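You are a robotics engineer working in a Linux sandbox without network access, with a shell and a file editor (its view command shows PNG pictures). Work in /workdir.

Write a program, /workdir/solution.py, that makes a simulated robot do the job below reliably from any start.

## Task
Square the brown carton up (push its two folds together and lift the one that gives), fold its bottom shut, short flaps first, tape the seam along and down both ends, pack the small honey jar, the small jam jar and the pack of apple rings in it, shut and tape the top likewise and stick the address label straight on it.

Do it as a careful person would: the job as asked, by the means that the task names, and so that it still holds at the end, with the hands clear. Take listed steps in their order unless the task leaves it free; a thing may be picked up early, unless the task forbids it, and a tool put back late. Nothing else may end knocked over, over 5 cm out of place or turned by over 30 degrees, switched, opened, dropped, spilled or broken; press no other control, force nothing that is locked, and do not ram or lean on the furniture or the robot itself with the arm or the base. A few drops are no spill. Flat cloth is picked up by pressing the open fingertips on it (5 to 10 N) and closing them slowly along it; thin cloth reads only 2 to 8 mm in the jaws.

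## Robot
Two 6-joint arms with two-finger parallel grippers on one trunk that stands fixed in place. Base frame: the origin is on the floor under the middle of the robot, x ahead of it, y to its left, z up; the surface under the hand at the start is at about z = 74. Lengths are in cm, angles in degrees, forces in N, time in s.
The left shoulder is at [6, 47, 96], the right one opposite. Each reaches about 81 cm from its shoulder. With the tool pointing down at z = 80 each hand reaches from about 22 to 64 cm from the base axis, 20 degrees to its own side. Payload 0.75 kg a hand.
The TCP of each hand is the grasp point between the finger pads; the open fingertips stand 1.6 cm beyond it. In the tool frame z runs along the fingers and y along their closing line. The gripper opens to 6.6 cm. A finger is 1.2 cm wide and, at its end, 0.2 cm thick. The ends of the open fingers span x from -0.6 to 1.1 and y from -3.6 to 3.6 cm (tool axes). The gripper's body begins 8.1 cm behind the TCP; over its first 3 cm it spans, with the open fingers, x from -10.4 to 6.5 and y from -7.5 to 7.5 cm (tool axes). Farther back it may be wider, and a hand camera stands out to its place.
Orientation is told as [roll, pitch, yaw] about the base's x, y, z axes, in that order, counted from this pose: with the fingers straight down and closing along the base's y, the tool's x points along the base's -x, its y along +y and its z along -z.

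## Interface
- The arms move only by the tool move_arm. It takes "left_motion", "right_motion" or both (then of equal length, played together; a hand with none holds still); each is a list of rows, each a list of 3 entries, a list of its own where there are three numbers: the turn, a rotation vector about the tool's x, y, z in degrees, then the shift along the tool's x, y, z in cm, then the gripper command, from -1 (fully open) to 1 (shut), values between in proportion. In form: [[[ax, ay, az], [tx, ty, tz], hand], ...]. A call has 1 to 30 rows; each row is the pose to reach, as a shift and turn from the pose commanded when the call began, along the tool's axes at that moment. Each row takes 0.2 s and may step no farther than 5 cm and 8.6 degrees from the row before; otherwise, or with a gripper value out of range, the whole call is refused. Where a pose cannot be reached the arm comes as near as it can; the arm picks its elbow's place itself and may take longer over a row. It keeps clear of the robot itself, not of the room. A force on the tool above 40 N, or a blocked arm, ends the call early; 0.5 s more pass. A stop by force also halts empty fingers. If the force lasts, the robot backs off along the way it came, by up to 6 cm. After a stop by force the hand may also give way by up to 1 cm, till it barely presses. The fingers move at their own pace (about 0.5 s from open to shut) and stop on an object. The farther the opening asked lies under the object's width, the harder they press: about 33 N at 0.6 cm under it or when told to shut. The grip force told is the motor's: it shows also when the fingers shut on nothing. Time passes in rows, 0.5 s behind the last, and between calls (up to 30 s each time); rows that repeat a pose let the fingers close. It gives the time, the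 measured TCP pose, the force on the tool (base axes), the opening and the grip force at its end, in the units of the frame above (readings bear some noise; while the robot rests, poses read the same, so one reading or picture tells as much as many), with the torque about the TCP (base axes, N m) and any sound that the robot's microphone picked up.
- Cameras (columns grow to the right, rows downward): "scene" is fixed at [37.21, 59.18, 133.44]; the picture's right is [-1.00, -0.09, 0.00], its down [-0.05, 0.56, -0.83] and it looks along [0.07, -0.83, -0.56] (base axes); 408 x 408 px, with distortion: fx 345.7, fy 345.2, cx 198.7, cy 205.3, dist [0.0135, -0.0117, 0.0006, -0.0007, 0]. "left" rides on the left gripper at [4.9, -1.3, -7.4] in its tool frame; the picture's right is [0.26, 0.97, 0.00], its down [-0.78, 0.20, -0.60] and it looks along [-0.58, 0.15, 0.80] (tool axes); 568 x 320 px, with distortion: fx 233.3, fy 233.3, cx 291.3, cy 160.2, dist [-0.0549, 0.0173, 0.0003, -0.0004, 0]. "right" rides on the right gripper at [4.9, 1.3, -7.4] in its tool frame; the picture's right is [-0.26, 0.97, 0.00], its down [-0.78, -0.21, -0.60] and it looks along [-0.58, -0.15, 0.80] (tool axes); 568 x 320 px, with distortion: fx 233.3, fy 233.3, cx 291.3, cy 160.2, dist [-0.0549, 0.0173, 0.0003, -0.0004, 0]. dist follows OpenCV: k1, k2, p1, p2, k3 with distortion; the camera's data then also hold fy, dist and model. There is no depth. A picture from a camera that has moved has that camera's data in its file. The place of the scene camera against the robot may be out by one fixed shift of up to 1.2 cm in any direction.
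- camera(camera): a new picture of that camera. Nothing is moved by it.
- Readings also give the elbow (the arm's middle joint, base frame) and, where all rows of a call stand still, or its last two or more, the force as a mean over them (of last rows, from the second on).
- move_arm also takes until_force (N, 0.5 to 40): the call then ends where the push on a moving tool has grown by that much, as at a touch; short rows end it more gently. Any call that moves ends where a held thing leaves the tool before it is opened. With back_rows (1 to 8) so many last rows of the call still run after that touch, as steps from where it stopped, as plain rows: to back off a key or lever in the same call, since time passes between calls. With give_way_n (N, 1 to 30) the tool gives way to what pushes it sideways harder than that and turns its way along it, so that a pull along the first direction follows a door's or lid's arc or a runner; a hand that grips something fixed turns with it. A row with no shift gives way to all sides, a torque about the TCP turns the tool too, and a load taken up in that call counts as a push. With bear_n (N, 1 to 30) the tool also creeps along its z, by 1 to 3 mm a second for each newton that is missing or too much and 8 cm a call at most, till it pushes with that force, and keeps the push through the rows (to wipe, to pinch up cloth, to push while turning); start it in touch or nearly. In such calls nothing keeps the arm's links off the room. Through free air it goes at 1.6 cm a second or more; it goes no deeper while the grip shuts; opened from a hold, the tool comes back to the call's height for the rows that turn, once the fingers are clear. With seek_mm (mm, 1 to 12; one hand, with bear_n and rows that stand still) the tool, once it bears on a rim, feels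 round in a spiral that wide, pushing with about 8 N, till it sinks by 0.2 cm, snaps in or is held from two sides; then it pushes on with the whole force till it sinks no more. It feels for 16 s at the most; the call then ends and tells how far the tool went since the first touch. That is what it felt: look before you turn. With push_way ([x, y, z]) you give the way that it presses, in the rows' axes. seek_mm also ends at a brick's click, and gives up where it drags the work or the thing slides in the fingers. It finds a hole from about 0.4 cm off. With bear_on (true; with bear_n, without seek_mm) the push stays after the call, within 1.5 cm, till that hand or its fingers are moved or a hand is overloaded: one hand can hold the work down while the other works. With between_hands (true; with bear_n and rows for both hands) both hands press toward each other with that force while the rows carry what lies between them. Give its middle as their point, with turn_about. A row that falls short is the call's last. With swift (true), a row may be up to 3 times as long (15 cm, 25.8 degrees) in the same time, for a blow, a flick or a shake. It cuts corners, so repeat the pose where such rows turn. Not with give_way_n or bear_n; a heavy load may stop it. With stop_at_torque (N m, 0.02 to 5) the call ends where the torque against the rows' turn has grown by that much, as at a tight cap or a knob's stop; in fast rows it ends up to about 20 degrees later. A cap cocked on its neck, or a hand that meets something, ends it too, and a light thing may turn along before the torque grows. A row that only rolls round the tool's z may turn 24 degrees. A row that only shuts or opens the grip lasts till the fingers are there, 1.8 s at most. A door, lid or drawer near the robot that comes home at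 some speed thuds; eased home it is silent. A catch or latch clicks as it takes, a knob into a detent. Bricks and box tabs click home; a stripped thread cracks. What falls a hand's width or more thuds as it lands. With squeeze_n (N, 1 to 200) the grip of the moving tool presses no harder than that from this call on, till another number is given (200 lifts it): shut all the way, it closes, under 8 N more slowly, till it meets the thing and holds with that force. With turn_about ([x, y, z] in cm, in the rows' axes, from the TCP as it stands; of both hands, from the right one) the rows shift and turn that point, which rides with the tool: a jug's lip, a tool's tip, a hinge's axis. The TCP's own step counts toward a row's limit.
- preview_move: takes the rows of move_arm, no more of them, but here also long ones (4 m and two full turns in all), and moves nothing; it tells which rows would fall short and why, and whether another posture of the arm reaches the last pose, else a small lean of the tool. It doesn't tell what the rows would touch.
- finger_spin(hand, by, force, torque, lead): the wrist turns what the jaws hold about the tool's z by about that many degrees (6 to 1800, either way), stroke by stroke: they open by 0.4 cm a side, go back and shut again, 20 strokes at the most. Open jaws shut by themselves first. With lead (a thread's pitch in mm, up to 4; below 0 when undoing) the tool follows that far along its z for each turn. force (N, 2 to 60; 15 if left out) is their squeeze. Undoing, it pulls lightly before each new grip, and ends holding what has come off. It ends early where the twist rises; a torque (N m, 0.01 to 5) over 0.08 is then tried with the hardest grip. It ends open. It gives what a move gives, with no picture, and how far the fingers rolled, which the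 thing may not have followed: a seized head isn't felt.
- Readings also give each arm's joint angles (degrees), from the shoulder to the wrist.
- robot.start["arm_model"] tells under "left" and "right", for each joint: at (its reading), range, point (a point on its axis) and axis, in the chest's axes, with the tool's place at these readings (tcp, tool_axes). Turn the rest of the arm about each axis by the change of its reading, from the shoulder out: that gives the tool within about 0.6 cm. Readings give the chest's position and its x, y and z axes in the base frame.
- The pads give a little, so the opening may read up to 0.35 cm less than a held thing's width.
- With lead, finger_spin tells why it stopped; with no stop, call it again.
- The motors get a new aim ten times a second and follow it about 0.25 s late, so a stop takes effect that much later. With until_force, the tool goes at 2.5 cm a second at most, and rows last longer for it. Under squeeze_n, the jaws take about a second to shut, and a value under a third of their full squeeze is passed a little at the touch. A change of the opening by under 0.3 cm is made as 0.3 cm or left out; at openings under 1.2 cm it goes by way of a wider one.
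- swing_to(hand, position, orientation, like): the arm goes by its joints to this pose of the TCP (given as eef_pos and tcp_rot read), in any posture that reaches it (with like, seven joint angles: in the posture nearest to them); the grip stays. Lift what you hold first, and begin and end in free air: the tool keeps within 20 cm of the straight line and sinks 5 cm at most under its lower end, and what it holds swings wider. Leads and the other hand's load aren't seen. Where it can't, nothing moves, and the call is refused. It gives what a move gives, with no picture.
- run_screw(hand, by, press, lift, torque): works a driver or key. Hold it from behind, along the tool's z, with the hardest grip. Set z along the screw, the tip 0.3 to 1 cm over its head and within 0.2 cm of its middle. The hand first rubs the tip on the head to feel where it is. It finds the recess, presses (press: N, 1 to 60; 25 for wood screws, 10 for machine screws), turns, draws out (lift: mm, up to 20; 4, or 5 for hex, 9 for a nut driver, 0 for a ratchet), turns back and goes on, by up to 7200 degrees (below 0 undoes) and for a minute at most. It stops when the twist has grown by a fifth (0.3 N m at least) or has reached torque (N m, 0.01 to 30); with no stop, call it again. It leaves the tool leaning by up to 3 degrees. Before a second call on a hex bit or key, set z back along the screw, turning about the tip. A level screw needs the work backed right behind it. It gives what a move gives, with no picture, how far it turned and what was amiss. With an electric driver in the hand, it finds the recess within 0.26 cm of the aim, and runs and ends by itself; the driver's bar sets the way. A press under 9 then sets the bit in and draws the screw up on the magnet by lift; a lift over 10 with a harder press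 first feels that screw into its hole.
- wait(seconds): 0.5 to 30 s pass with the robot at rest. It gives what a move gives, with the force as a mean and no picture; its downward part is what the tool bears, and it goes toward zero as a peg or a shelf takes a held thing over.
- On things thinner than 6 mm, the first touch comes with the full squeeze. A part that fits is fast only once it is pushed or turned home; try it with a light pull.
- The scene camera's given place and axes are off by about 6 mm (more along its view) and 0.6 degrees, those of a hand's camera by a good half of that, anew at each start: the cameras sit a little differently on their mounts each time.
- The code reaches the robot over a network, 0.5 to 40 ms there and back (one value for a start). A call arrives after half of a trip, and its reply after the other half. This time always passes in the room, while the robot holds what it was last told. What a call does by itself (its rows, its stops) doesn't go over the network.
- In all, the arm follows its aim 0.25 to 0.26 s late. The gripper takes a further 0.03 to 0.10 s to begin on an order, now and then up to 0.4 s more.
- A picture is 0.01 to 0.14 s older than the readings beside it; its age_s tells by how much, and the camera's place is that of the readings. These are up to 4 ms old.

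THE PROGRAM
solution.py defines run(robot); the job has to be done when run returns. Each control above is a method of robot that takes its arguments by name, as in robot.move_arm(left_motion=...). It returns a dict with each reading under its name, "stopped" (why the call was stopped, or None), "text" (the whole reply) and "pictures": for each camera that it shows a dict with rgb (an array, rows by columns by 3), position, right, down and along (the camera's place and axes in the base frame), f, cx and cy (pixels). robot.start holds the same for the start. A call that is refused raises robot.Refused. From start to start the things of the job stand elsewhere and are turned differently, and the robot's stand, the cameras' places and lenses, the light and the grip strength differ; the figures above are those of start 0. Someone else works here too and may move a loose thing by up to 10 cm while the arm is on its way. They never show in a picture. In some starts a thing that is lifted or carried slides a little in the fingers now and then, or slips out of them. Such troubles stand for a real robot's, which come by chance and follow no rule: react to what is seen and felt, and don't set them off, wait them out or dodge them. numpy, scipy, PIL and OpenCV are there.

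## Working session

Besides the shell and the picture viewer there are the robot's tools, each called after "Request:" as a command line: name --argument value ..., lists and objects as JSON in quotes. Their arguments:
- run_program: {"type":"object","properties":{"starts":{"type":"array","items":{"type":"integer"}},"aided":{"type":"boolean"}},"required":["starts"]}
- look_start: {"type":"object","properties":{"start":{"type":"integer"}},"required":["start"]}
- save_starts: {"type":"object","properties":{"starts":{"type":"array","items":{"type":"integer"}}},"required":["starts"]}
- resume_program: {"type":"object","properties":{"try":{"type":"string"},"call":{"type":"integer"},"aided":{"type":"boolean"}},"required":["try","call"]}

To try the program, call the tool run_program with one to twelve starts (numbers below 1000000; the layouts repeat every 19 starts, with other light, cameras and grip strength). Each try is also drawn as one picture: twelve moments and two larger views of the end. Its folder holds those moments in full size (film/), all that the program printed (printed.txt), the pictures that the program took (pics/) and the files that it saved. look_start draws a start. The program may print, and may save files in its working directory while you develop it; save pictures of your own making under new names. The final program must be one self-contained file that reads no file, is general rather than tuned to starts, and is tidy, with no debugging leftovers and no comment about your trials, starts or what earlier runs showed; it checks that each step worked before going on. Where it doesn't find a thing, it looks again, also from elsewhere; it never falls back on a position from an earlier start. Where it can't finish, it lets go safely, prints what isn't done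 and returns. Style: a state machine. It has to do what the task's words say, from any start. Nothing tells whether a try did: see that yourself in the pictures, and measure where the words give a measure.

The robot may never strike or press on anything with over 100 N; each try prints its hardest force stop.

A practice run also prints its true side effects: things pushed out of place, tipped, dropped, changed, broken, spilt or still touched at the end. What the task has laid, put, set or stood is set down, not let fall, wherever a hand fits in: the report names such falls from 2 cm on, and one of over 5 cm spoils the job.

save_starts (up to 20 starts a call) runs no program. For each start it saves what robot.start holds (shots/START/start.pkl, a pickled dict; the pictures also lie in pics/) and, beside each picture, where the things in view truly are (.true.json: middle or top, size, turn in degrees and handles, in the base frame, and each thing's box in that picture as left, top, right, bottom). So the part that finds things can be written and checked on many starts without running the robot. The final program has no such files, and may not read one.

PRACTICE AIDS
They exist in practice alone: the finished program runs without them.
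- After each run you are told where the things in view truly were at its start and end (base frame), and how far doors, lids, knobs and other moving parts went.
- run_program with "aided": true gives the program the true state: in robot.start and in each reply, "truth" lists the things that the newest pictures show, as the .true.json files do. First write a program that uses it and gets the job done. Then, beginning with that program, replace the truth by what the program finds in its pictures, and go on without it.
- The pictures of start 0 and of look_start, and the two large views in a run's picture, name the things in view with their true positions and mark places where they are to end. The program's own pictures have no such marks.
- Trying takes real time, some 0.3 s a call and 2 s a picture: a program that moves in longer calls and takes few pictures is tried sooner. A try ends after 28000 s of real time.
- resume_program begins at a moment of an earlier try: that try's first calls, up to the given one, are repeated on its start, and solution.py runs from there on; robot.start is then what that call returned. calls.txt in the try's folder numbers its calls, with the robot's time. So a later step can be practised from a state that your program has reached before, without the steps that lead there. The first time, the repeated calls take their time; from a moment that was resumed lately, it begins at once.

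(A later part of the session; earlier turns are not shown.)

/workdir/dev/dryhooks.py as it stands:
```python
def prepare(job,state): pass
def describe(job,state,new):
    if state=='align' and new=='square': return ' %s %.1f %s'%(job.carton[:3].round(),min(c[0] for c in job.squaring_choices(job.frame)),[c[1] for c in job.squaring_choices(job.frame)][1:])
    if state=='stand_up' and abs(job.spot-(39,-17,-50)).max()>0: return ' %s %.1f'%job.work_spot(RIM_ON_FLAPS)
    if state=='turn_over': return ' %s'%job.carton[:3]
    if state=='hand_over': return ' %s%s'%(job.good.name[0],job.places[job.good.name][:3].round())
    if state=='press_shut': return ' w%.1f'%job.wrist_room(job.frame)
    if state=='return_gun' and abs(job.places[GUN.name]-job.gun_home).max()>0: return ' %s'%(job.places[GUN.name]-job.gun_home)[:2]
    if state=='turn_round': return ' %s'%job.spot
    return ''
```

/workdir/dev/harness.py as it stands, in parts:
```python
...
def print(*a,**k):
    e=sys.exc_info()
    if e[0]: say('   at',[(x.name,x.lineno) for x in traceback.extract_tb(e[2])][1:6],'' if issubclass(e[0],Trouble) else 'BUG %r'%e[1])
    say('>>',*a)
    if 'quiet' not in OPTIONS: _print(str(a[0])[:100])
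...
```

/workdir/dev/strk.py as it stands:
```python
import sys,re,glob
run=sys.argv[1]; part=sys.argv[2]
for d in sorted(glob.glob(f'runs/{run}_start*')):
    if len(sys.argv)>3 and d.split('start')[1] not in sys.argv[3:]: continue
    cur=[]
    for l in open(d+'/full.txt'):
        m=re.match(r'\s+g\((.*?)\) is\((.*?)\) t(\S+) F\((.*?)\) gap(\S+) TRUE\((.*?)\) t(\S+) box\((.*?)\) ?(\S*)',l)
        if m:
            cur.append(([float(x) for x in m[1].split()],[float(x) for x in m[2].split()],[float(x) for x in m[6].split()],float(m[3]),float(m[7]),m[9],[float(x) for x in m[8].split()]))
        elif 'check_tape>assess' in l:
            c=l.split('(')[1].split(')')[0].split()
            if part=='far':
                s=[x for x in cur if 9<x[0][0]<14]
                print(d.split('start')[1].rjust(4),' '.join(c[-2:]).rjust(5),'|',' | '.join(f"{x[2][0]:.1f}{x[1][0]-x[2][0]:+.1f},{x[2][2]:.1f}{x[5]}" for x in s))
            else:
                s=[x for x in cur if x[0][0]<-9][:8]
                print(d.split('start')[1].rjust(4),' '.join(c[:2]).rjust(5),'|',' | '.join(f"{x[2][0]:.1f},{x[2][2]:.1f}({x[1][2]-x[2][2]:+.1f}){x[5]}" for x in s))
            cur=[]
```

```bash
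cd /workdir; cat > /tmp/p1.py <<'E'
import glob,json,collections,pickle,re
D=collections.defaultdict(dict); names=collections.Counter()
for f in glob.glob('/workdir/shots/*/**/*.true.json',recursive=True):
    st=int(f.split('/')[3]); d=json.load(open(f)); L=d if isinstance(d,list) else d.get('things',d)
    for t in L:
        names[t['name']]+=1
        if 'leaflet' in t['name']: D[st%19][st]=t
for f in glob.glob('/workdir/runs/0[78]*/snap_*.pkl'):
    st=int(f.split('/')[3].split('start')[1])
    if st%19 in D: continue
    try: s=pickle.load(open(f,'rb'))
    except Exception as e: continue
    for n,t in s['seen'].items():
        if 'leaflet' in n: D[st%19][st]=t
print([n for n in names if 'carton' not in n])
for k in sorted(D):
    for st,t in sorted(D[k].items())[:1]: print(k,st,{a:b for a,b in t.items() if a not in('box','name')})
E
timeout 500 python3 /tmp/p1.py | cut -c1-260; cat dev/dry2.py; cat dev/dryall.sh
```

```text
['small honey jar', 'small jam jar', 'pack of apple rings', 'address label', 'farm goods board', 'label feeder', 'red tape gun']
0 304 {'centre': [83.0, -7.1, 87.3], 'size': [42.0, 19.3, 26.5], 'yaw': -92.0, 'tilt': 0, 'foot_top_z': [74.0, 100.5]}
1 210 {'centre': [84.1, -20.2, 87.3], 'size': [42.0, 19.3, 26.5], 'yaw': -101.0, 'tilt': 0, 'foot_top_z': [74.0, 100.5]}
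2 21 {'centre': [84.3, -32.6, 87.3], 'size': [42.0, 19.3, 26.5], 'yaw': -89.0, 'tilt': 0, 'foot_top_z': [74.0, 100.5]}
3 307 {'centre': [83.3, -17.1, 87.3], 'size': [42.0, 19.3, 26.5], 'yaw': -78.0, 'tilt': 0, 'foot_top_z': [74.0, 100.5]}
4 4 {'centre': [77.9, -2.3, 87.3], 'size': [42.0, 19.3, 26.5], 'yaw': -86.0, 'tilt': 0, 'foot_top_z': [74.0, 100.5]}
5 309 {'centre': [88.1, -31.1, 87.3], 'size': [42.0, 19.3, 26.5], 'yaw': -89.0, 'tilt': 0, 'foot_top_z': [74.0, 100.5]}
6 310 {'centre': [83.2, -9.9, 87.3], 'size': [42.0, 19.3, 26.5], 'yaw': -97.0, 'tilt': 0, 'foot_top_z': [74.0, 100.5]}
7 311 {'centre': [84.0, -25.0, 87.3], 'size': [42.0, 19.3, 26.5], 'yaw': -103.0, 'tilt': 0, 'foot_top_z': [74.0, 100.5]}
8 312 {'centre': [89.9, -12.5, 87.3], 'size': [42.0, 19.3, 26.5], 'yaw': -95.0, 'tilt': 0, 'foot_top_z': [74.0, 100.5]}
9 313 {'centre': [82.7, -35.7, 87.3], 'size': [42.0, 19.3, 26.5], 'yaw': -108.0, 'tilt': 0, 'foot_top_z': [74.0, 100.5]}
10 29 {'centre': [85.0, -6.4, 87.3], 'size': [42.0, 19.3, 26.5], 'yaw': -105.0, 'tilt': 0, 'foot_top_z': [74.0, 100.5]}
11 201 {'centre': [76.2, -19.0, 87.3], 'size': [42.0, 19.3, 26.5], 'yaw': -93.0, 'tilt': 0, 'foot_top_z': [74.0, 100.5]}
12 31 {'centre': [84.5, -22.7, 87.3], 'size': [42.0, 19.3, 26.5], 'yaw': -109.0, 'tilt': 0, 'foot_top_z': [74.0, 100.5]}
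13 51 {'centre': [84.4, -20.4, 87.3], 'size': [42.0, 19.3, 26.5], 'yaw': -80.0, 'tilt': 0, 'foot_top_z': [74.0, 100.5]}
14 33 {'centre': [80.6, -9.9, 87.3], 'size': [42.0, 19.3, 26.5], 'yaw': -88.0, 'tilt': 0, 'foot_top_z': [74.0, 100.5]}
15 205 {'centre': [80.7, -2.4, 87.3], 'size': [42.0, 19.3, 26.5], 'yaw': -81.0, 'tilt': 0, 'foot_top_z': [74.0, 100.5]}
16 206 {'centre': [85.5, -14.9, 87.3], 'size': [42.0, 19.3, 26.5], 'yaw': -104.0, 'tilt': 0, 'foot_top_z': [74.0, 100.5]}
17 207 {'centre': [87.7, -28.8, 87.3], 'size': [42.0, 19.3, 26.5], 'yaw': -86.0, 'tilt': 0, 'foot_top_z': [74.0, 100.5]}
18 303 {'centre': [84.0, 0.2, 87.3], 'size': [42.0, 19.3, 26.5], 'yaw': -85.0, 'tilt': 0, 'foot_top_z': [74.0, 100.5]}
"""dry2.py LAYOUTS [stop=STATE] [v=1]: kinematic dry run with perfect perception; prints least room/margins per state"""
exec(open('/workdir/dev/vlib.py').read())
import traceback
LAY=pickle.load(open('/workdir/dev/layouts.pkl','rb')); O=dict(a.split('=') for a in sys.argv[2:])
ST0=pickle.load(open('/workdir/shots/0/start.pkl','rb'))
Arm.STIFFNESS=Arm.STIFFNESS*1e6
class Fake:
    class Refused(Exception): pass
    def __init__(s):
        s.start=ST0; s.st={k:v for k,v in ST0.items() if k!='pictures'}; s.k={h:Arm(h,ST0) for h in HANDS}; s.q={h:a.q for h,a in s.k.items()}; s.cmd={h:a.told for h,a in s.k.items()}; s.n=0; s.reset(); s.job=None
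    def reset(s): s.worst={}
    def note(s,k,v):
        if v<s.worst.get(k,(99,))[0]:
            fr=sys._getframe(1); w=''
            while fr:
                if fr.f_code.co_name==s.state: w=fr.f_lineno
                fr=fr.f_back
            s.worst[k]=v,w
    def rep(s): s.n+=1; return dict(s.st,text='heard: rip',stopped=None)
    def put(s,h,q):
        a=s.k[h]; s.q[h]=q; M=a.forward(q); s.st[h+'_eef_pos']=M[:3,3]; s.st[h+'_tcp_rot']=Rotation.from_matrix(M[:3,:3]@DOWN).as_euler('xyz',degrees=True); s.st[h+'_joint angles']=np.insert(q*a.signs,2,0)
        s.note('lim'+h[0],a.margin(q)); s.note('q5'+h[0],abs(q[4]))
        if s.job.places: s.note('room'+h[0],clearance(a.body(q,s.job.arms[h].jaws),s.job.solids(s.without())))
        o=HANDS[h=='left']; P,Q=a.body(q)[::2],s.k[o].body(s.q[o])[::2]; s.note('hands',np.linalg.norm(P[:,None]-Q,axis=2).min())
    def without(s): return {'take_gun':[GUN],'tape':[GUN],'return_gun':[GUN],'hand_over':GOODS,'put_in':GOODS,'take_label':[FEEDER]}.get(s.state,())
    def move_arm(s,left_motion=None,right_motion=None,**k):
        ms={h:m for h,m in(('left',left_motion),('right',right_motion)) if m}; C=dict(s.cmd)
        for i in range(len(next(iter(ms.values())))):
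            for h,m in ms.items():
                s.cmd[h]=M=C[h]@pose(m[i][1],from_rotvec(m[i][0])); q=s.k[h].solve(M,s.q[h])
                if q[2]<14: s.note('unreach'+h[0],-1); continue
                s.note('jump'+h[0],40-abs(q-s.q[h]).max()); s.put(h,q-Arm.SAG); s.st[h+'_finger_gap']=3.3*(1-m[i][2])
        return s.rep()
    def swing_to(s,hand,position,orientation,like):
        s.cmd[hand]=M=pose(position,Rotation.from_euler('xyz',orientation,degrees=True).as_matrix()@DOWN); q0=s.q[hand]; q=s.k[hand].solve(M,np.delete(like,2)*s.k[hand].signs)
        for x in np.linspace(q0,q,6)[1:]:
            w=s.worst.get('q5'+hand[0]); s.put(hand,x); s.worst.pop('q5'+hand[0],0)
            if w: s.worst['q5'+hand[0]]=w
        return s.rep()
    def wait(s,seconds): return s.rep()
class Dry(Job):
    def look(s): return []
    def find_carton(s): s.carton=np.array(s.carton,float); s.before=s.carton.copy()
    def tape_seen(s): return np.ones(14)
    def see_label(s): return np.eye(4)
    def check_label(s): s.labelled=True; return "assess"
    def step(s,state): s.visits[state]+=1; assert s.visits[state]<60; return getattr(s,state)()
    def close_look(s,thing,hand): return np.eye(4)
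    def check_grip(s,*a): pass
    def miss(s,hand): return np.zeros(3)
    def find_things(s,*a): pass
    def see_gun(s): pass
    def confirm_carton(s,*a): pass
    def gone(s,t): return False
    def shot(s): pass
exec(open('/workdir/dev/dryhooks.py').read())
EDGES=list(zip([25.25,25,25,25,20,29.75,24.5,25.5,30.75,25.25,24.75,24.75,24.75,24.5,25.25,20,25,30,24.75],[-76,-76,-86.3,-70.2,-71.2,-81.2,-71,-81.3,-75.7,-86,-71.4,-66.1,-76.2,-70.7,-76,-71.5,-80.2,-81,-70.7]))
_reach=Arm.reach
def reach(s,M,near):
    q=_reach(s,M,near); f.note('eas'+s.hand[0],-distance(s.forward(q),M)[1]); return q
Arm.reach=reach
for st in (range(19) if sys.argv[1]=='all' else map(int,sys.argv[1].split(','))):
    f=Fake(); job=f.job=Dry(f); f.state='park'; job.choose_perches(Picture('scene',ST0['pictures']['scene'])); job.park(*HANDS)
    job.places={k:np.array(v) for k,v in LAY[st]['places'].items()}; job.carton=np.r_[LAY[st]['flat'],2]; job.gun_home=job.places[GUN.name]; job.near_edge,job.right_edge=EDGES[st]; job.eyes.take=lambda eye:None; state='assess'; t0=time.time(); out=[]
    if 'goto' in O: state=O['goto']; prepare(job,state)
    try:
        while state not in('done',O.get('stop')):
            f.state=state; f.reset(); t1=time.time(); new=job.step(state)
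            bad=['%s %.1f@%s'%(k,*v) for k,v in f.worst.items() if v[0]<{'eas':-4,'lim':-1,'q5':10,'roo':-0.1,'han':.8,'jum':15,'unr':0}[k[:3] if k[:2]!='q5' else 'q5']]
            info=describe(job,state,new)
            if bad or info or 'v' in O: out.append('%s%s%s%s'%(state,info,' [%s]'%', '.join(bad) if bad else '',' %.0fs'%(time.time()-t1) if time.time()-t1>8 else ''))
            state=new
    except Exception as e: out.append('FAIL %s %r %s'%(state,e,[x.lineno for x in traceback.extract_tb(e.__traceback__)][2:]))
    print(st,' | '.join(out),'n=%d'%f.n,flush=True)
cd /workdir; python3 dev/dry2.py 0,1,2,3,4,5,6,7,8,9 "$@" > /tmp/o1 & python3 dev/dry2.py 10,11,12,13,14,15,16,17,18 "$@" > /tmp/o2; wait; cat /tmp/o1 /tmp/o2 | sed -e 's/\. \+/ /g' -e 's/\[ \+/[/g' -e 's/\.\]/]/g'
```

```bash
cd /workdir; python3 dev/strk.py 085 far | cut -c1-230; cat dev/harness.py; cat dev/report.py; cat dev/build.py
```

```text
  17 25 18 | 13.2-0.1,-2.4 | 11.5+0.0,-3.1 | 11.5-0.2,-3.0r | 11.5-0.3,-3.0 | 11.5-0.3,-1.8r | 11.4-0.2,-0.5 | 10.6-0.2,0.8r | 9.3-0.3,1.6 | 8.4+0.0,1.4
  29 51 46 | 13.1-0.1,-2.3 | 11.6-0.1,-2.8 | 11.6-0.2,-2.8r | 11.5-0.1,-2.5 | 11.5-0.1,-1.5r | 10.8+0.0,0.8 | 10.4+0.0,1.6 | 9.4-0.1,2.2 | 8.6-0.1,1.3
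 303 24 21 | 13.4-0.4,-2.6 | 11.8-0.4,-3.0 | 11.5-0.3,-3.1r | 11.5-0.4,-3.1 | 11.5-0.4,-2.1 | 11.5-0.4,-0.3r | 10.6-0.4,1.0 | 9.5-0.6,1.6 | 9.1-0.4,1.3r
 303 29 27 | 13.3-0.3,-2.4 | 11.6-0.3,-3.1 | 11.6-0.5,-3.0r | 11.6-0.6,-3.5 | 11.5-0.5,-2.0 | 11.5-0.6,-0.8r | 10.6-0.5,0.9r | 9.5-0.6,1.5 | 9.1-0.5,1.3
 304 49 45 | 13.2-0.1,-2.7 | 11.6-0.1,-3.3 | 11.5-0.2,-2.9r | 11.6-0.3,-3.1 | 11.5-0.2,-1.6r | 11.0-0.2,0.6 | 10.5-0.2,1.0 | 9.5-0.4,1.9 | 8.9-0.5,1.3
 304 34 31 | 13.2-0.2,-2.7 | 11.5-0.2,-3.2r | 11.5-0.2,-3.3 | 11.5-0.3,-3.2 | 11.5-0.2,-1.6r | 11.3-0.2,0.1 | 10.7-0.3,0.8 | 9.3-0.4,1.8r | 8.8-0.4,1.4
 307 28 24 | 13.5-0.5,-2.6 | 12.0-0.5,-3.0 | 11.5-0.5,-2.9 | 11.5-0.5,-2.9r | 11.6-0.6,-1.5r | 11.1-0.6,0.6 | 10.4-0.5,1.3 | 9.6-0.7,2.0 | 8.8-0.7,1.3
 307 22 18 | 13.5-0.5,-2.4 | 11.8-0.5,-3.0 | 11.5-0.5,-2.9r | 11.6-0.6,-3.1 | 11.5-0.5,-1.6r | 11.0-0.6,0.6 | 10.8-0.6,0.9 | 9.5-0.7,1.9r | 8.7-0.6,1.3
 309 66 62 | 13.2-0.2,-2.5 | 11.8-0.3,-3.1 | 11.6-0.3,-3.1r | 11.6-0.3,-3.1 | 11.6-0.3,-1.5r | 11.1-0.3,0.4 | 10.8-0.3,0.8 | 9.5-0.4,1.9 | 8.8-0.4,1.3
 309 33 31 | 13.2-0.3,-2.5 | 11.6-0.3,-3.2 | 11.5-0.3,-2.9r | 11.5-0.4,-3.0 | 11.5-0.3,-1.5r | 10.8-0.3,0.6r | 10.7-0.3,0.7 | 9.5-0.6,1.5 | 8.7-0.5,1.3
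 310 32 29 | 13.7-0.6,-2.5 | 12.2-0.6,-3.4 | 11.6-0.8,-3.3r | 11.5-0.7,-3.1 | 11.5-0.8,-1.9 | 11.5-0.7,-0.4 | 10.7-0.7,0.8r | 9.4-0.8,1.7 | 8.8-0.8,1.3
 310 31 27 | 13.5-0.5,-2.5 | 11.8-0.5,-3.2 | 11.5-0.6,-2.8r | 11.6-0.8,-3.5 | 11.5-0.7,-1.9 | 11.5-0.8,-1.3r | 11.5-0.9,-0.2 | 10.6-0.8,0.8r | 9.6-1.0,1.3 | 9.2-0.9,1.2
 311 57 56 | 13.3-0.2,-2.4 | 11.7-0.3,-2.6 | 11.5-0.3,-2.2r | 11.5-0.3,-2.6 | 11.4-0.2,-1.0r | 10.8-0.2,0.9 | 10.5-0.3,1.6 | 9.1-0.1,2.4 | 8.3+0.0,1.4
 311 40 35 | 13.5-0.4,-2.2 | 11.7-0.4,-2.7 | 11.5-0.4,-2.6r | 11.5-0.4,-2.7 | 11.5-0.5,-1.2r | 10.8-0.4,0.8 | 10.3-0.4,1.5 | 9.2-0.4,2.1 | 8.4-0.5,1.2
 312 50 53 | 13.2-0.2,-2.2 | 11.7-0.2,-2.8 | 11.4-0.2,-2.7r | 11.4-0.2,-2.8 | 11.5-0.3,-1.4r | 11.0-0.3,0.7 | 10.5-0.3,1.4r | 9.5-0.4,1.8 | 8.5-0.1,1.4
 313 27 22 | 13.4-0.2,-2.4 | 11.6-0.1,-2.8 | 11.5-0.2,-2.6r | 11.5-0.3,-2.7 | 11.5-0.3,-1.2r | 10.8-0.3,0.7 | 10.4-0.3,1.4 | 9.2-0.2,2.1 | 8.5-0.1,1.4
 313 28 26 | 13.2-0.2,-2.4 | 11.5-0.1,-2.6 | 11.5-0.2,-2.6r | 11.5-0.2,-2.6 | 11.5-0.2,-1.0r | 10.8-0.2,0.7 | 10.4-0.3,1.2 | 9.0-0.2,2.2 | 8.3-0.1,1.3
 314 41 37 | 13.3-0.4,-2.5 | 11.9-0.4,-2.8 | 11.5-0.5,-2.5r | 11.5-0.5,-2.7 | 11.5-0.5,-1.5r | 10.9-0.5,0.6 | 10.4-0.5,1.6 | 9.3-0.5,2.1 | 8.6-0.5,1.3
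 314 29 26 | 12.9+0.0,-2.8 | 11.4+0.1,-3.2 | 11.6-0.2,-3.2r | 11.5-0.1,-2.9 | 11.5-0.1,-1.8 | 11.3-0.1,0.4r | 10.7-0.1,0.8 | 9.5-0.3,1.4 | 8.7-0.2,1.4
 316 38 33 | 13.1+0.0,-2.4 | 11.6-0.1,-2.8 | 11.5-0.2,-2.9r | 11.5-0.2,-3.0 | 11.6-0.3,-1.6r | 11.0-0.2,0.5 | 10.4-0.1,1.0r | 9.4-0.3,1.8 | 8.6-0.1,1.4
 316 39 34 | 13.1+0.0,-2.6 | 11.6-0.2,-3.2 | 11.5-0.2,-3.0r | 11.5-0.2,-3.2 | 11.5-0.2,-1.5r | 11.4-0.2,0.1 | 10.7-0.2,0.9 | 9.3-0.2,1.6r | 8.8-0.2,1.3
import pickle,sys,time,copy,traceback,warnings; warnings.simplefilter('ignore')
sys.path.insert(0,'/workdir/dev')
import lib as L
cv2.setNumThreads(1)
_print=print; _full=open('full.txt','w')
def say(*a): _print(*a,file=_full,flush=True)
def print(*a,**k):
    e=sys.exc_info()
    if e[0]: say('   at',[(x.name,x.lineno) for x in traceback.extract_tb(e[2])][1:6],'' if issubclass(e[0],Trouble) else 'BUG %r'%e[1])
    say('>>',*a)
    if 'quiet' not in OPTIONS: _print(str(a[0])[:100])
np.set_printoptions(precision=1,suppress=True,linewidth=170)
class Proxy:
    def __init__(s,robot,n=0):
        s.r=robot; s.start=robot.start; s.Refused=robot.Refused; s.n=n; s.log=[]; s.truth=robot.start.get('truth',[]); s.seen={}; s.fresh={}; s.last=robot.start; s.state=''; s.heard=''
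    def __getattr__(s,name):
        def f(**k):
            s.n+=1
            try: r=getattr(s.r,name)(**k)
            except s.Refused as e: say('  !!',s.n,name,'refused',str(e)[:150]); raise
            if 'clock' in r: s.last=r
            if 'truth' in r:
                s.truth=r['truth']
                if name=='camera':
                    for t in s.truth:
                        o=s.seen.get(t['name'])
                        if o and 'centre' in t and not t['name'].endswith(('flap','wall','apple','top')) and np.linalg.norm(np.subtract(o['centre'],t['centre']))>1.5: say('     moved',s.n,t['name'],f0(o['centre']),f0(t['centre']),t.get('yaw'),t.get('tilt',''))
                    s.seen.update({t['name']:t for t in s.truth}); s.fresh.update({t['name']:t for t in s.truth})
            if name in('move_arm','swing_to'): s.fresh={}
            fr=sys._getframe(1); who=[]
            while fr:
                if isinstance(fr.f_locals.get('self'),Job) and fr.f_code.co_name not in('step','g'): who.append('%s:%d'%(fr.f_code.co_name,fr.f_lineno))
                fr=fr.f_back
            e=dict(kind='pic' if name=='camera' else name,n=s.n,t=time.time(),reply={a:b for a,b in r.items() if a not in('text','pictures')},last={a:b for a,b in s.last.items() if a not in('text','pictures','truth')},who=who,state=s.state,cam=k.get('camera'))
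            if name!='camera': e['reply'].pop('truth',0)
            else:
                d=r['pictures'][k['camera']]; e['file']='p%03d_%s_%s.png'%(s.n,k['camera'],s.state); cv2.imwrite(e['file'],d['rgb'][...,::-1]); e['reply']['pictures']={k['camera']:{a:b for a,b in d.items() if a!='rgb'}}
            e['goal']={h:a.goal for h,a in s.job.arms.items()}; e['load']={h:a.load for h,a in s.job.arms.items()}
            if len(s.log): s.log[-1].update(goal=e['goal'],load=e['load'],tool={h:a.tool for h,a in s.job.arms.items()})
            s.log.append(e)
            x=[l for l in r.get('text','').split('\n') if l.startswith(('stopped','heard')) or 'out of reach' in l]
            s.heard+=''.join(w.strip()[0] for l in x if l.startswith('heard') for w in l[6:].split(',') if w.strip() in('rip','snap'))+('.' if s.state=='tape' and name=='move_arm' else '')
            x=[l for l in x if not re.fullmatch(r'heard: (rip|snap|, )*',l)]
            if x: say('  !!',s.n,who[-1] if who else '',re.sub(r' \(the readings.*|the force on the tool passed its limit|stopped in ','',' | '.join(x))[:130])
            return r
        return f
def snapshot(job):
    return dict(job={k:v for k,v in vars(job).items() if k not in('rig','arms','eyes','pictures','visits','good','gun_kind')},visits=dict(job.visits),good=job.good and job.good.name,holds={h:tuple(v) for h,v in job.holds.items()},
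        arms={h:vars(a) for h,a in job.arms.items()},eyes={k:v for k,v in vars(job.eyes).items() if k not in('rig','arms')},seen=job.rig.robot.seen)
exec(open('/workdir/dev/report.py').read())
def run(robot):
    snap=pickle.load(open(OPTIONS['resume'],'rb')) if 'resume' in OPTIONS else None
    px=Proxy(robot,snap['n'] if snap else 0); state='survey'
    if snap: px.start=snap['start']; px.seen=snap['seen']
    job=px.job=Job(px); hook_job(job,px); t0=time.time()
    if snap: restore(job,snap); state=OPTIONS.get('goto',snap['state']); px.last=snap['last']
    else: pickle.dump(px.start,open('start.pkl','wb'))
    def dump():
        d=snapshot(job); d['job'].pop('holds'); pickle.dump(dict(d,n=px.n,state=state,start=dict(px.start,pictures={k:dict(v,rgb=None) for k,v in px.start['pictures'].items()}),last={a:b for a,b in px.last.items() if a!='pictures'}),open('snap_%04d_%s.pkl'%(px.n,state),'wb'))
        pickle.dump(px.log,open('log.pkl','wb'))
    try:
        if 'exp' in OPTIONS:
            exec(open('/workdir/'+OPTIONS['exp']).read(),globals()); px.state='exp'; state=experiment(job,px) or 'done'
        while state not in('done',OPTIONS.get('stop')):
            if time.time()-t0>60*float(OPTIONS.get('minutes',75)): print('OUT OF TIME'); break
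            dump(); px.state=state; new=job.step(state)
            try: report(job,px,state,new,time.time()-t0)
            except Exception: traceback.print_exc(file=_full)
            state=new
    except Exception as e: print('CRASH',px.n,state,repr(e)[:90])
    finally: dump()
TRUE={'tape gun':'red tape gun','honey jar':'small honey jar','jam jar':'small jam jar','pack of apple rings':'pack of apple rings','board':'farm goods board','label feeder':'address label'}
def tb(tr): return L.box_truth(type('T',(),dict(truth=list(tr.values()) if isinstance(tr,dict) else tr)))
def f1(v): return '('+' '.join('%.1f'%x for x in v)+')'
def f0(v): return '('+' '.join('%.0f'%x for x in v)+')'
def true_box(job,tr):
    """true carton in my frame: B, corner, flaps dict"""
    tr=list(tr.values()) if isinstance(tr,dict) else tr
    B,th=tb(tr)
    if B is None: return None,th,{}
    return job.dev_T@B,th,{t['name'][13:-5]:t['now'] for t in tr if t['name'].endswith('flap')}
def true_standing(job,tr,yaw):
    B,th,fl=true_box(job,tr)
    if B is None: return None
    up=B[2,1]>0; u=B[:3,0]*np.sign(cos(heading(B[:3,0])-yaw)); w=np.cross(Z,u); side='top' if up else 'bottom'
    names=[{(2,1):'back',(2,-1):'front',(0,1):'right',(0,-1):'left'}[(int(abs(d@B[:3,:3]).argmax()),int(np.sign((d@B[:3,:3])[abs(d@B[:3,:3]).argmax()])))] for d in(w,u,-w,-u)]
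    return np.r_[B[:2,3],heading(u),B[2,3]+4.8,th if up else 180-th,[fl.get(n+' '+side,np.nan) for n in names]],np.degrees(np.arccos(min(abs(B[2,1]),1)))
def restore(job,snap):
    vars(job).update(snap['job']); vars(job.eyes).update(snap['eyes'])
    if 'visits' in snap: job.visits.update(snap['visits']); job.good=next((t for t in GOODS if t.name==snap['good']),None); job.holds={h:Hold(*v[:3]) for h,v in snap['holds'].items()}
    else: job.carton=job.before=job.flat if job.box is None else job.box
    for h,a in job.arms.items(): vars(a).update(snap['arms'][h])
def box_line(job,tr):
    if job.lying:
        B,th,_=true_box(job,tr)
        if B is None: return ''
        c=B[:3,3]-B[:3,0]*(7*cos(th)-7); t=vec(c[0],c[1],heading(B[:3,0]),th); e=job.carton-t
        return ' true%s%s'%(f1(t),' ERR%s'%f1(e) if np.any(abs(e)>(.5,.5,1.5,3)) else '')
    t=true_standing(job,tr,job.carton[2])
    if t is None: return ''
    t,tilt=t; e=job.carton-t
    return ' true%s%s%s%s'%(f1(t[:3]),f0(t[4:]),' TILT%.0f'%tilt if tilt>3 else '',' ERR%s%s'%(f1(e[:4]),f0(e[4:])) if np.any(abs(e)>(.5,.5,1.5,.6,3,12,12,12,12)) else '')
def thing_err(job,n,t):
    p=job.places[n]; return vec(*(p[:2]-apply(job.dev_T,t['centre'])[:2]),0 if 'jar' in n else wrap(p[2]-t['yaw']-heading(job.dev_T[:,0]),180))
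def report(job,px,state,new,t):
    s='%d %.0fm %s>%s'%(px.n,t/60,state,new)
    if px.seen and job.carton is not None:
        if state=='survey':
            B,_=tb(px.seen); job.dev_T=planar(*job.carton[:3])@inverse(planar(B[0,3],B[1,3],heading(B[:3,0]))); s+=' off%s'%f1(job.carton[:3]-(B[0,3],B[1,3],heading(B[:3,0])))
        if state=='take_stock':
            for n in job.places:
                if TRUE[n] in px.seen:
                    e=thing_err(job,n,px.seen[TRUE[n]])
                    if abs(e*(1,1,.2)).max()>.5: s+=' ERR %s%s'%(n.split()[0],f1(e))
        if state=='check_label' and 'address label' in px.fresh:
            t=px.fresh['address label']; s+=' label%s yaw%.1f'%(f1(apply(inverse(job.frame@LABEL_SPOT)@job.dev_T,t['centre'])),wrap(t['yaw']+heading(job.dev_T[:,0])-job.carton[2]+90,180))
    if state=='assess' and job.lost: s+=' LOST '+','.join(n.split()[0] for n in job.lost)
    if state=='tape': s+=' '+px.heard; px.heard=''
    if state in('check_tape','check_label') and job.pictures:
        cv2.imwrite('tape_%d.png'%px.n,np.hstack([unrolled(p,job.frame,9) for p in job.pictures]))
        if state=='check_tape': s+=' '+f0(100*job.tape_seen())
    say(s+''.join(px.notes)); px.notes.clear()
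def hook_job(job,px):
    """prints the error of each carton measurement"""
    px.notes=[]; f=type(job).find_carton
    def g(self,*a,**k):
        try: return f(self,*a,**k)
        finally:
            if px.seen and hasattr(job,'dev_T'):
                try: px.notes.append(box_line(job,px.fresh))
                except Exception as e: px.notes.append(repr(e))
    type(job).find_carton=g
    rr=type(job).roll
    def roll(self,stages,*a,**k):
        if 'fine' not in OPTIONS or px.state!='tape' or stages is AWAY: return rr(self,stages,*a,**k)
        for i,x in enumerate(stages):
            n=len(self.rig.heard); rr(self,[x],*a,**(k if i==len(stages)-1 else {})); trace(self,px,x,self.rig.heard[n:])
    type(job).roll=roll
    ff=type(job).fit_carton
    def h(self,guess):
        r=ff(self,guess)
        if sys._getframe(1).f_code.co_name=='confirm_carton':
            fo,op=r[2].sum(0); d=(r[0]-self.carton)[:4]
            if fo<.65*op or op<60 or abs(d/(1,1,4,6)).max()>.7: px.notes.append(' cf%d/%d%s'%(fo,op,f1(d)))
        return r
    type(job).fit_carton=h
def unrolled(p,F,k=12):
    s,w=np.meshgrid(np.arange(-20,20,1/k),np.arange(8,-8,-1/k)); u=np.clip(s,-10.35,10.35); z=.35-(abs(s)-abs(u))
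    px,seen=p.project(apply(F,np.stack([u,w,z],-1))); im=p.sample(p.rgb,px)[...,::-1]*seen[...,None]
    eye=apply(inverse(F),p.pose[:3,3]); im[(s>10.35)&(eye[0]<12)|(s<-10.35)&(eye[0]>-12)]=0
    im=np.clip(255*(im/255)**.8,0,255).astype('uint8')
    for c in range(10):
        for sg in(1,-1): x=int((sg*(10.35+c)+20)*k); im[:(14 if c%5==0 else 6),x]=255
    im[8*k,::8]=255
    return im
def gun_err(job,px):
    t=px.seen['red tape gun']; M=job.arms['right'].tool; G=M@job.gun_held
    return 'centre%s handle%s'%(f1(apply(inverse(G)@job.dev_T,t['centre'])),f1(apply(inverse(G)@job.dev_T,t['handles'][0])))

def trace(job,px,x,heard):
    try:
        F=job.frame; tr={t['name']:t for t in px.camera(camera='scene')['truth']}
        if 'red tape gun' not in tr: tr.update({t['name']:t for t in px.camera(camera='right')['truth']})
        G=inverse(F)@job.arms['right'].tool@job.gun_held; t=heading((np.column_stack([-Z,X,-Y]).T@G[:3,:3])[:,0])
        s='     g%s is%s t%.0f F%s gap%.2f'%(f1(x),f1(apply(G,NOSE)),t,f0(F[:3,:3].T@px.last['right_force']),job.arms['right'].gap)
        c=true_standing(job,tr,job.carton[2])
        if c is not None and 'red tape gun' in tr:
            c,tilt=c; T=inverse(planar(*c[:4]))@job.dev_T; g=tr['red tape gun']; o,h=apply(T,g['centre']),apply(T,g['handles'][0])
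            d=unit(o-h); n=unit(-Y+d*d[1]); e=np.cross(n,d); a=np.degrees(np.arctan2(1.7,9.44)); gx,gy=d*cos(a)-e*sin(a),e*cos(a)+d*sin(a)
            s+=' TRUE%s t%.0f box%s%s'%(f1(o+gx*NOSE[0]+gy*NOSE[1]),np.degrees(np.arctan2(gx[0],-gx[2])),f1(np.r_[apply(inverse(F),c[[0,1,3]]),c[2]-job.carton[2]]),' TILT%.1f'%tilt if tilt>1 else '')
        say(s,''.join(w[0] for w in heard))
    except Exception as e: say('     trace',repr(e))
"""build.py [--final] [stop=STATE] [resume=RUN:STATE[:k]] [key=value ...]"""
import sys,glob,pickle,re
def source():
    s=''.join(open(f).read().rstrip('\n')+'\n\n\n' for f in sorted(glob.glob('/workdir/dev/src/*.py'))).rstrip('\n')+'\n'
    return s.replace('\n\n\n    ','\n\n    ')
if __name__=='__main__':
    s=source()
    if '--final' not in sys.argv:
        o=dict(a.split('=',1) for a in sys.argv[1:])
        if 'resume' in o:
            r=o['resume'].split(':'); f=sorted(glob.glob('/workdir/runs/%s/snap_*_%s.pkl'%(r[0],r[1])))[int(r[2]) if len(r)>2 else 0]
            o['resume']=f; print('resume',r[0],'call',int(f.split('snap_')[1].split('_')[0]))
        s+='\n\nOPTIONS=%r\n'%o+open('/workdir/dev/harness.py').read()
    open('/workdir/solution.py','w').write(s); compile(s,'solution.py','exec')
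```

```bash
cd /workdir; cat > dev/strz.py <<'E'
"""strz.py RUN [starts]: true z (read-true) [tilt read-true] per stage over the far edge and the top"""
import sys,re,glob
run=sys.argv[1]
for d in sorted(glob.glob(f'runs/{run}_start*')):
    if len(sys.argv)>2 and d.split('start')[1] not in sys.argv[2:]: continue
    cur=[]
    for l in open(d+'/full.txt'):
        m=re.match(r'\s+g\((.*?)\) is\((.*?)\) t(\S+) F\((.*?)\) gap(\S+) TRUE\((.*?)\) t(\S+) box\((.*?)\) ?(\S*)',l)
        if m: cur.append(([float(x) for x in m[1].split()],[float(x) for x in m[2].split()],[float(x) for x in m[6].split()],float(m[3]),float(m[7]),m[9],[float(x) for x in m[4].split()]))
        elif 'check_tape>assess' in l:
            c=l.split('(')[1].split(')')[0].split()
            s=[x for x in cur if -9.5<x[0][0]<12 and x[0][1]>0]
            print(d.split('start')[1].rjust(4),''.join('#' if int(x)>10 else '.' for x in c[::-1]),'|'.join(f"{x[2][0]:.1f},{x[2][2]:.1f}({x[1][2]-x[2][2]:+.1f},{x[3]-x[4]:+.0f})" for x in s))
            cur=[]
E
python3 dev/strz.py 085; grep -A26 'take_gun>tape' runs/085_start311/full.txt | head -30 | cut -c1-170
```

```text
  17 ############## 11.4,-0.5(+0.7,-2)|10.6,0.8(+0.6,-2)|9.3,1.6(+0.1,-2)|8.4,1.4(-0.3,+0)|5.7,1.3(-0.4,+1)|0.8,1.3(-0.4,+0)|-5.2,1.3(-0.4,+1)|-10.0,1.2(-0.2,+0)
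  29 ############## 10.8,0.8(+0.0,-1)|10.4,1.6(+0.0,-1)|9.4,2.2(+0.0,-2)|8.6,1.3(+0.0,-1)|6.4,1.3(-0.1,-1)|1.6,1.3(-0.1,-1)|-4.4,1.2(+0.0,-1)|-9.0,1.3(-0.1,-1)
 303 ############## 11.5,-0.3(+0.6,-2)|10.6,1.0(+0.5,-1)|9.5,1.6(+0.5,-2)|9.1,1.3(+0.1,-1)|6.1,1.2(-0.2,+0)|1.1,1.2(-0.2,+0)|-4.6,1.3(-0.3,+1)|-9.2,1.3(-0.3,+0)
 303 ############## 11.5,-0.8(+1.0,-3)|10.6,0.9(+0.6,-2)|9.5,1.5(+0.2,-2)|9.1,1.3(-0.1,-2)|5.8,1.3(-0.4,+1)|0.9,1.3(-0.4,+1)|-4.6,1.3(-0.4,+2)|-9.3,1.3(-0.4,+0)
 304 ############## 11.0,0.6(+0.3,-2)|10.5,1.0(+0.3,-1)|9.5,1.9(+0.1,-1)|8.9,1.3(+0.0,-1)|6.3,1.3(-0.2,+0)|1.5,1.3(-0.2,+0)|-4.1,1.2(-0.2,-1)|-9.4,1.3(-0.3,+0)
 304 ############## 11.3,0.1(+0.5,-2)|10.7,0.8(+0.4,-1)|9.3,1.8(+0.0,-1)|8.8,1.4(-0.1,-1)|6.1,1.3(-0.3,+0)|1.5,1.3(-0.3,+0)|-4.2,1.2(-0.2,-1)|-9.4,1.3(-0.3,+0)
 307 ############## 11.1,0.6(+0.2,-1)|10.4,1.3(+0.3,-1)|9.6,2.0(+0.0,-1)|8.8,1.3(-0.2,-1)|6.2,1.3(-0.4,+0)|1.5,1.2(-0.3,-1)|-3.9,1.3(-0.5,+0)|-9.3,1.3(-0.6,-1)
 307 ############## 11.0,0.6(+0.3,-2)|10.8,0.9(+0.3,-2)|9.5,1.9(+0.1,-2)|8.7,1.3(-0.1,-1)|6.2,1.3(-0.4,+0)|1.3,1.2(-0.4,-1)|-4.3,1.3(-0.6,+0)|-9.5,1.3(-0.6,-1)
 309 ############## 11.1,0.4(+0.3,-2)|10.8,0.8(+0.3,-2)|9.5,1.9(+0.2,-1)|8.8,1.3(+0.0,-2)|6.4,1.2(-0.1,-1)|1.6,1.3(-0.3,-1)|-4.1,1.2(-0.2,-1)|-9.2,1.3(-0.3,+0)
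 309 ############## 10.8,0.6(+0.4,-3)|10.7,0.7(+0.4,-2)|9.5,1.5(+0.3,-2)|8.7,1.3(+0.0,-2)|6.2,1.3(-0.3,+0)|1.6,1.3(-0.3,-1)|-4.4,1.3(-0.4,+0)|-9.6,1.3(-0.4,+0)
 310 ############## 11.5,-0.4(+0.9,-3)|10.7,0.8(+0.6,-2)|9.4,1.7(+0.2,-2)|8.8,1.3(-0.2,-2)|5.9,1.3(-0.5,+0)|1.1,1.3(-0.6,+0)|-4.4,1.3(-0.6,+0)|-9.8,1.3(-0.6,+0)
 310 ############## 11.5,-1.3(+1.4,-5)|11.5,-0.2(+1.2,-4)|10.6,0.8(+1.1,-4)|9.6,1.3(+0.4,-3)|9.2,1.2(+0.0,-2)|5.7,1.3(-0.6,+0)|1.0,1.3(-0.6,+0)|-4.4,1.3(-0.7,+0)|-10.1,1.3(-0.7,+0)
 311 ############## 10.8,0.9(-0.1,+0)|10.5,1.6(+0.0,-1)|9.1,2.4(-0.5,+0)|8.3,1.4(-0.4,+0)|6.2,1.2(-0.3,-1)|1.2,1.3(-0.4,+0)|-4.6,1.3(-0.4,+0)|-9.6,1.3(-0.3,+0)
 311 ############## 10.8,0.8(-0.1,-1)|10.3,1.5(-0.1,-1)|9.2,2.1(-0.1,-1)|8.4,1.2(-0.2,-1)|6.4,1.3(-0.4,-1)|1.1,1.3(-0.4,+0)|-4.2,1.3(-0.4,+0)|-9.4,1.3(-0.4,+0)
 312 ############## 11.0,0.7(-0.1,+0)|10.5,1.4(+0.0,+0)|9.5,1.8(+0.1,-1)|8.5,1.4(-0.3,+0)|6.0,1.3(-0.3,+0)|1.3,1.2(-0.3,+0)|-4.5,1.2(-0.2,+1)|-9.5,1.3(-0.2,+1)
 313 ############## 10.8,0.7(+0.0,-1)|10.4,1.4(+0.0,-1)|9.2,2.1(-0.3,+0)|8.5,1.4(-0.4,+0)|6.1,1.3(-0.5,+0)|1.3,1.3(-0.5,+0)|-4.3,1.3(-0.5,+1)|-9.7,1.3(-0.4,+1)
 313 ############## 10.8,0.7(+0.0,+0)|10.4,1.2(+0.2,+0)|9.0,2.2(-0.2,+0)|8.3,1.3(-0.2,+0)|6.1,1.2(-0.3,+0)|1.1,1.2(-0.3,+0)|-4.6,1.3(-0.4,+0)|-10.0,1.3(-0.4,+0)
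 314 ############## 10.9,0.6(+0.2,-1)|10.4,1.6(-0.1,+0)|9.3,2.1(+0.0,-1)|8.6,1.3(-0.2,-1)|6.2,1.2(-0.3,-1)|1.3,1.2(-0.3,-1)|-4.2,1.3(-0.4,-1)|-9.6,1.3(-0.4,+0)
 314 ############## 11.3,0.4(+0.3,-1)|10.7,0.8(+0.4,-1)|9.5,1.4(+0.5,-2)|8.7,1.4(+0.1,+0)|6.1,1.3(+0.0,+0)|1.0,1.3(-0.1,+0)|-4.7,1.3(+0.0,+1)|-9.1,1.3(-0.1,-1)
 316 ############## 11.0,0.5(+0.3,-2)|10.4,1.0(+0.3,-1)|9.4,1.8(+0.2,-2)|8.6,1.4(-0.2,-1)|6.2,1.3(-0.2,+0)|1.3,1.3(-0.2,+0)|-4.2,1.3(-0.2,+1)|-9.3,1.3(-0.2,+0)
 316 ############## 11.4,0.1(+0.4,-2)|10.7,0.9(+0.2,-1)|9.3,1.6(+0.2,-2)|8.8,1.3(+0.1,-1)|6.0,1.2(-0.1,+0)|1.2,1.2(-0.1,+0)|-4.5,1.3(-0.1,+0)|-9.2,1.3(-0.1,-1)
296 11m take_gun>tape
     moved 298 red tape gun (43 -55 77) (57 -41 101) 125.0 91
     g(15.0 3.0 -40.0 0.0 0.0) is(15.2 -0.2 2.5) t-40 F(-10 -8 -8) gap2.17 TRUE(15.5 0.8 2.9) t-39 box(-0.1 -0.1 0.1 -0.1) 
     g(15.0 3.0 -40.0 0.0 0.0) is(15.2 -0.1 2.6) t-40 F(-10 -8 -8) gap2.17 TRUE(15.3 -0.0 2.9) t-40 box(-0.1 -0.1 0.1 -0.1) 
     moved 305 red tape gun (57 -41 101) (56 -42 90) 128.0 90
     g(13.0 -2.1 -62.0 0.0 0.0) is(13.1 -0.3 -2.7) t-62 F(-11 -6 -2) gap2.17 TRUE(13.3 -0.3 -2.4) t-62 box(-0.1 -0.1 0.1 -0.1) 
     moved 307 red tape gun (56 -42 90) (56 -40 90) 128.0 89
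     g(11.5 -2.1 -62.0 0.0 0.0) is(11.4 -0.2 -3.0) t-62 F(12 8 -7) gap2.17 TRUE(11.7 -0.1 -2.6) t-63 box(-0.1 -0.1 0.1 -0.1) 
     g(11.5 -2.1 -62.0 -6.0 0.0) is(11.2 -0.3 -2.5) t-62 F(6 1 -7) gap2.17 TRUE(11.5 -0.0 -2.2) t-62 box(-0.1 -0.1 0.1 -0.1) r
     g(11.5 -2.1 -62.0 -6.0 0.0) is(11.2 -0.2 -2.8) t-63 F(18 8 -6) gap2.17 TRUE(11.5 -0.2 -2.6) t-62 box(-0.1 -0.1 0.1 -0.1) 
     g(11.5 -1.5 -68.0 -5.0 4.0) is(11.2 -0.0 -1.3) t-69 F(-6 -7 -4) gap2.17 TRUE(11.4 -0.1 -1.0) t-69 box(-0.1 -0.1 0.1 -0.1) r
     moved 315 red tape gun (56 -40 90) (55 -39 92) 128.0 89
     g(11.5 0.5 -68.0 -5.0 4.0) is(10.6 -0.1 0.8) t-70 F(1 2 -9) gap2.17 TRUE(10.8 0.1 0.9) t-70 box(-0.1 -0.1 0.1 -0.1) 
     moved 317 red tape gun (55 -39 92) (55 -39 93) 128.0 89
     g(11.3 1.3 -65.0 -5.0 4.0) is(10.2 0.1 1.6) t-67 F(12 8 -6) gap2.17 TRUE(10.5 0.1 1.6) t-66 box(-0.1 -0.1 0.1 -0.1) 
     moved 319 red tape gun (55 -39 93) (54 -37 99) 129.0 89
     g(10.3 2.2 -45.0 -5.0 1.0) is(9.0 -0.1 1.9) t-47 F(9 8 -3) gap2.17 TRUE(9.1 -0.1 2.4) t-47 box(-0.1 -0.1 0.1 -0.1) 
     moved 321 red tape gun (54 -37 99) (51 -34 103) 131.0 89
     g(9.3 1.7 -25.0 -4.0 -4.0) is(8.3 -0.3 1.0) t-26 F(7 10 -1) gap2.17 TRUE(8.3 -0.2 1.4) t-26 box(-0.1 -0.1 0.1 -0.0) 
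     moved 323 red tape gun (51 -34 103) (48 -30 105) 133.0 89
     g(7.0 1.5 -10.0 -3.0 -7.0) is(6.1 -0.5 0.9) t-11 F(4 7 5) gap2.17 TRUE(6.2 -0.4 1.2) t-10 box(-0.1 -0.1 0.1 0.0) r
     moved 325 red tape gun (48 -30 105) (44 -26 105) 133.0 89
     g(2.0 1.5 -10.0 -3.0 -9.0) is(1.3 -0.6 0.9) t-10 F(4 7 5) gap2.17 TRUE(1.2 -0.6 1.3) t-10 box(-0.1 -0.1 0.1 0.0) rr
     moved 330 red tape gun (44 -26 105) (40 -20 106) 173.0 89
     g(-4.0 1.5 0.0 -2.0 -8.0) is(-4.5 -0.5 0.9) t-1 F(2 -6 1) gap2.17 TRUE(-4.6 -0.5 1.3) t-1 box(-0.2 -0.0 0.1 -0.2) rrr
     moved 332 red tape gun (40 -20 106) (33 -10 107) -55.0 89
     g(-9.3 1.5 25.0 -1.0 -7.0) is(-9.6 -0.4 1.0) t25 F(6 -6 -3) gap2.17 TRUE(-9.6 -0.4 1.3) t25 box(-0.2 0.0 0.1 -0.4) rrr
--
947 37m take_gun>tape
     moved 949 red tape gun (43 -55 77) (57 -40 95) 126.0 91
```

```bash
cd /workdir; cat dev/x_inject.py; cat dev/fset.py; cat dev/ed.py; cat dev/mkset.py | head -30
```

```text
PLAN={(32, 72, 98, 26, -12, 107): '', (32, 15, 106, 26, -13, 109): '', (34, 11, 100, 36, -21, 102): 'B:honey', (39, 14, 96, 36, -21, 101): 'A:honey', (37, 20, 103, 34, -8, 100): 'C:honey', (38, 18, 99, 32, -15, 102): 'G', (42, 22, 100, 39, -14, 96): 'G', (33, 72, 107, 37, -19, 99): 'A:jam', (35, 5, 96, 35, -22, 105): 'B:jam', (35, 22, 103, 34, -11, 102): 'C:jam', (32, 16, 106, 28, -8, 106): 'A:pack', (39, 14, 96, 36, -22, 104): 'M:jam'}

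def experiment(job,px):
    key=np.r_[px.start['left_eef_pos'],px.start['right_eef_pos']]; plan=PLAN[min(PLAN,key=lambda k:np.linalg.norm(key-k))]; say('PLAN',plan); todo=[plan]
    glide=job.rig.glide
    def drop(hand):
        todo[0]=''; say('DROP',plan,f0(job.arms[hand].tool[:3,3])); job.rig.go(hand,jaws=OPEN,hold=4,squeeze_n=200); job.rig.go(hand,jaws=0,hold=4); raise Stopped('injected drop')
    def g(hand,M,*a,**k):
        p=todo[0]; arm=job.arms[hand]
        if p=='G' and px.state=='take_gun':
            bh=Job.best_handle_grip; first=[]
            def b(self,place):
                if not first: first.append(place[:2].copy())
                o,r=bh(self,place); return o,(r if np.linalg.norm(place[:2]-first[0])>7 else -1)
            Job.best_handle_grip=b
            drop(hand)
        if len(p)>1 and hand in job.holds and job.holds[hand].what.startswith(p[2:]):
            if p[0]=='A' and px.state=='put_in': drop(hand)
            if p[0]=='B' and px.state=='put_in': glide(hand,M,*a,**k); job.rig.go(hand,shifted(M,-6*Z)); drop(hand)
            if p[0]=='M' and px.state=='put_in' or p[0]=='C' and px.state in('hand_over','put_in'):
                way=arm.glide_way(arm.goal,M); glide(hand,way[len(way)//2]); drop(hand)
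        return glide(hand,M,*a,**k)
    job.rig.glide=g
    return 'survey'
exec(open('/workdir/dev/vlib.py').read())
def unpack(d):
    p=Picture.__new__(Picture); vars(p).update(d); p.rgb=d['rgb'].astype(np.float32); p.told=p.pose; p.maps=p.colour_maps(); return p
def sets(pattern='*',most=2):
    for f in sorted(glob.glob('/workdir/dev/findset/%s.pkl'%pattern)):
        d=pickle.load(open(f,'rb')); d['groups']=[[unpack(p) for p in g] for g in d['groups'][:most]]; yield os.path.basename(f)[:-4],d
class B(Bench):
    def __init__(s,carton): s.carton=carton; s.places={}; s.lost=set()
def sub(f,a,b):
    import glob
    p=glob.glob('/workdir/dev/src/'+f+'*')[0]; s=open(p).read(); assert s.count(a)==1,(f,a[:60],s.count(a)); open(p,'w').write(s.replace(a,b))
def method(f,name,new):
    """replace a method/function by name"""
    import glob,re
    p=glob.glob('/workdir/dev/src/'+f+'*')[0]; s=open(p).read()
    m=re.search(r'^( *)def %s\(.*?(?=\n\n+(?:\1(?:def |@|# -)|[A-Za-z#@])|\Z)'%name,s,re.S|re.M); assert m,name
    open(p,'w').write(s[:m.start()]+new.strip('\n')+s[m.end():])
"""collect groups (scene + 4 left views) of the first stock-taking with refined true places -> dev/findset/*.pkl (raw rgb + poses)"""
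exec(open('/workdir/dev/ulib.py').read())
os.makedirs('/workdir/dev/findset',exist_ok=True)
LAY=pickle.load(open('/workdir/dev/layouts.pkl','rb'))
def pack(p): return dict(eye=p.eye,K=p.K,rgb=p.rgb.round().clip(0,255).astype('uint8'),size=p.size,pose=p.pose,white=p.white,n=p.n)
for d in sorted(sum((glob.glob('/workdir/runs/%s_start*'%r) for r in sys.argv[1:]),[])):
    run=d.split('/')[-1]; st=int(run.split('start')[1]); lay=LAY[st%19]
    try:
        if os.path.exists(d+'/log.pkl'):
            lg=Log(run,'take_stock',0); job=lg.job; n0=lg.snap['n']; es=[]
            for e in lg.log:
                if e['n']>n0:
                    if e['state']!='take_stock': break
                    if e['kind']=='pic': es.append(e)
            P=[lg.pic(e) for e in es]
        else:
            u=U(run); job=u.job; P=[]
            for n in u.ns[21:]:
                P.append(u.pic(n))
                if ''.join(p.eye[0] for p in P[-3:])=='slr': break
    except Exception as ex: print(run,'skip',repr(ex)); continue
    s=''.join(p.eye[0] for p in P); G=[P[m.start():m.end()] for m in re.finditer('sllll',s)]
    T=planar(*job.carton[:3])@inverse(planar(*lay['flat'])); places={}
    for t in THINGS[1:]:
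        p=lay['places'][t.name]; M=T@planar(*p); g=np.r_[M[:2,3],heading(M[:3,0]),p[3]]
        r=job.refine(t,g,sum(G,[]))[0]; places[t.name]=r if np.linalg.norm(r[:2]-g[:2])<1.5 else g
    print(run,s,[round(float(np.linalg.norm(places[t.name][:2]-apply(T,vec(*lay['places'][t.name][:2],74))[:2])),1) for t in THINGS[1:]],flush=True)
    pickle.dump(dict(groups=[[pack(p) for p in g] for g in G],places=places,carton=job.carton),open('/workdir/dev/findset/%s.pkl'%run,'wb'))
```

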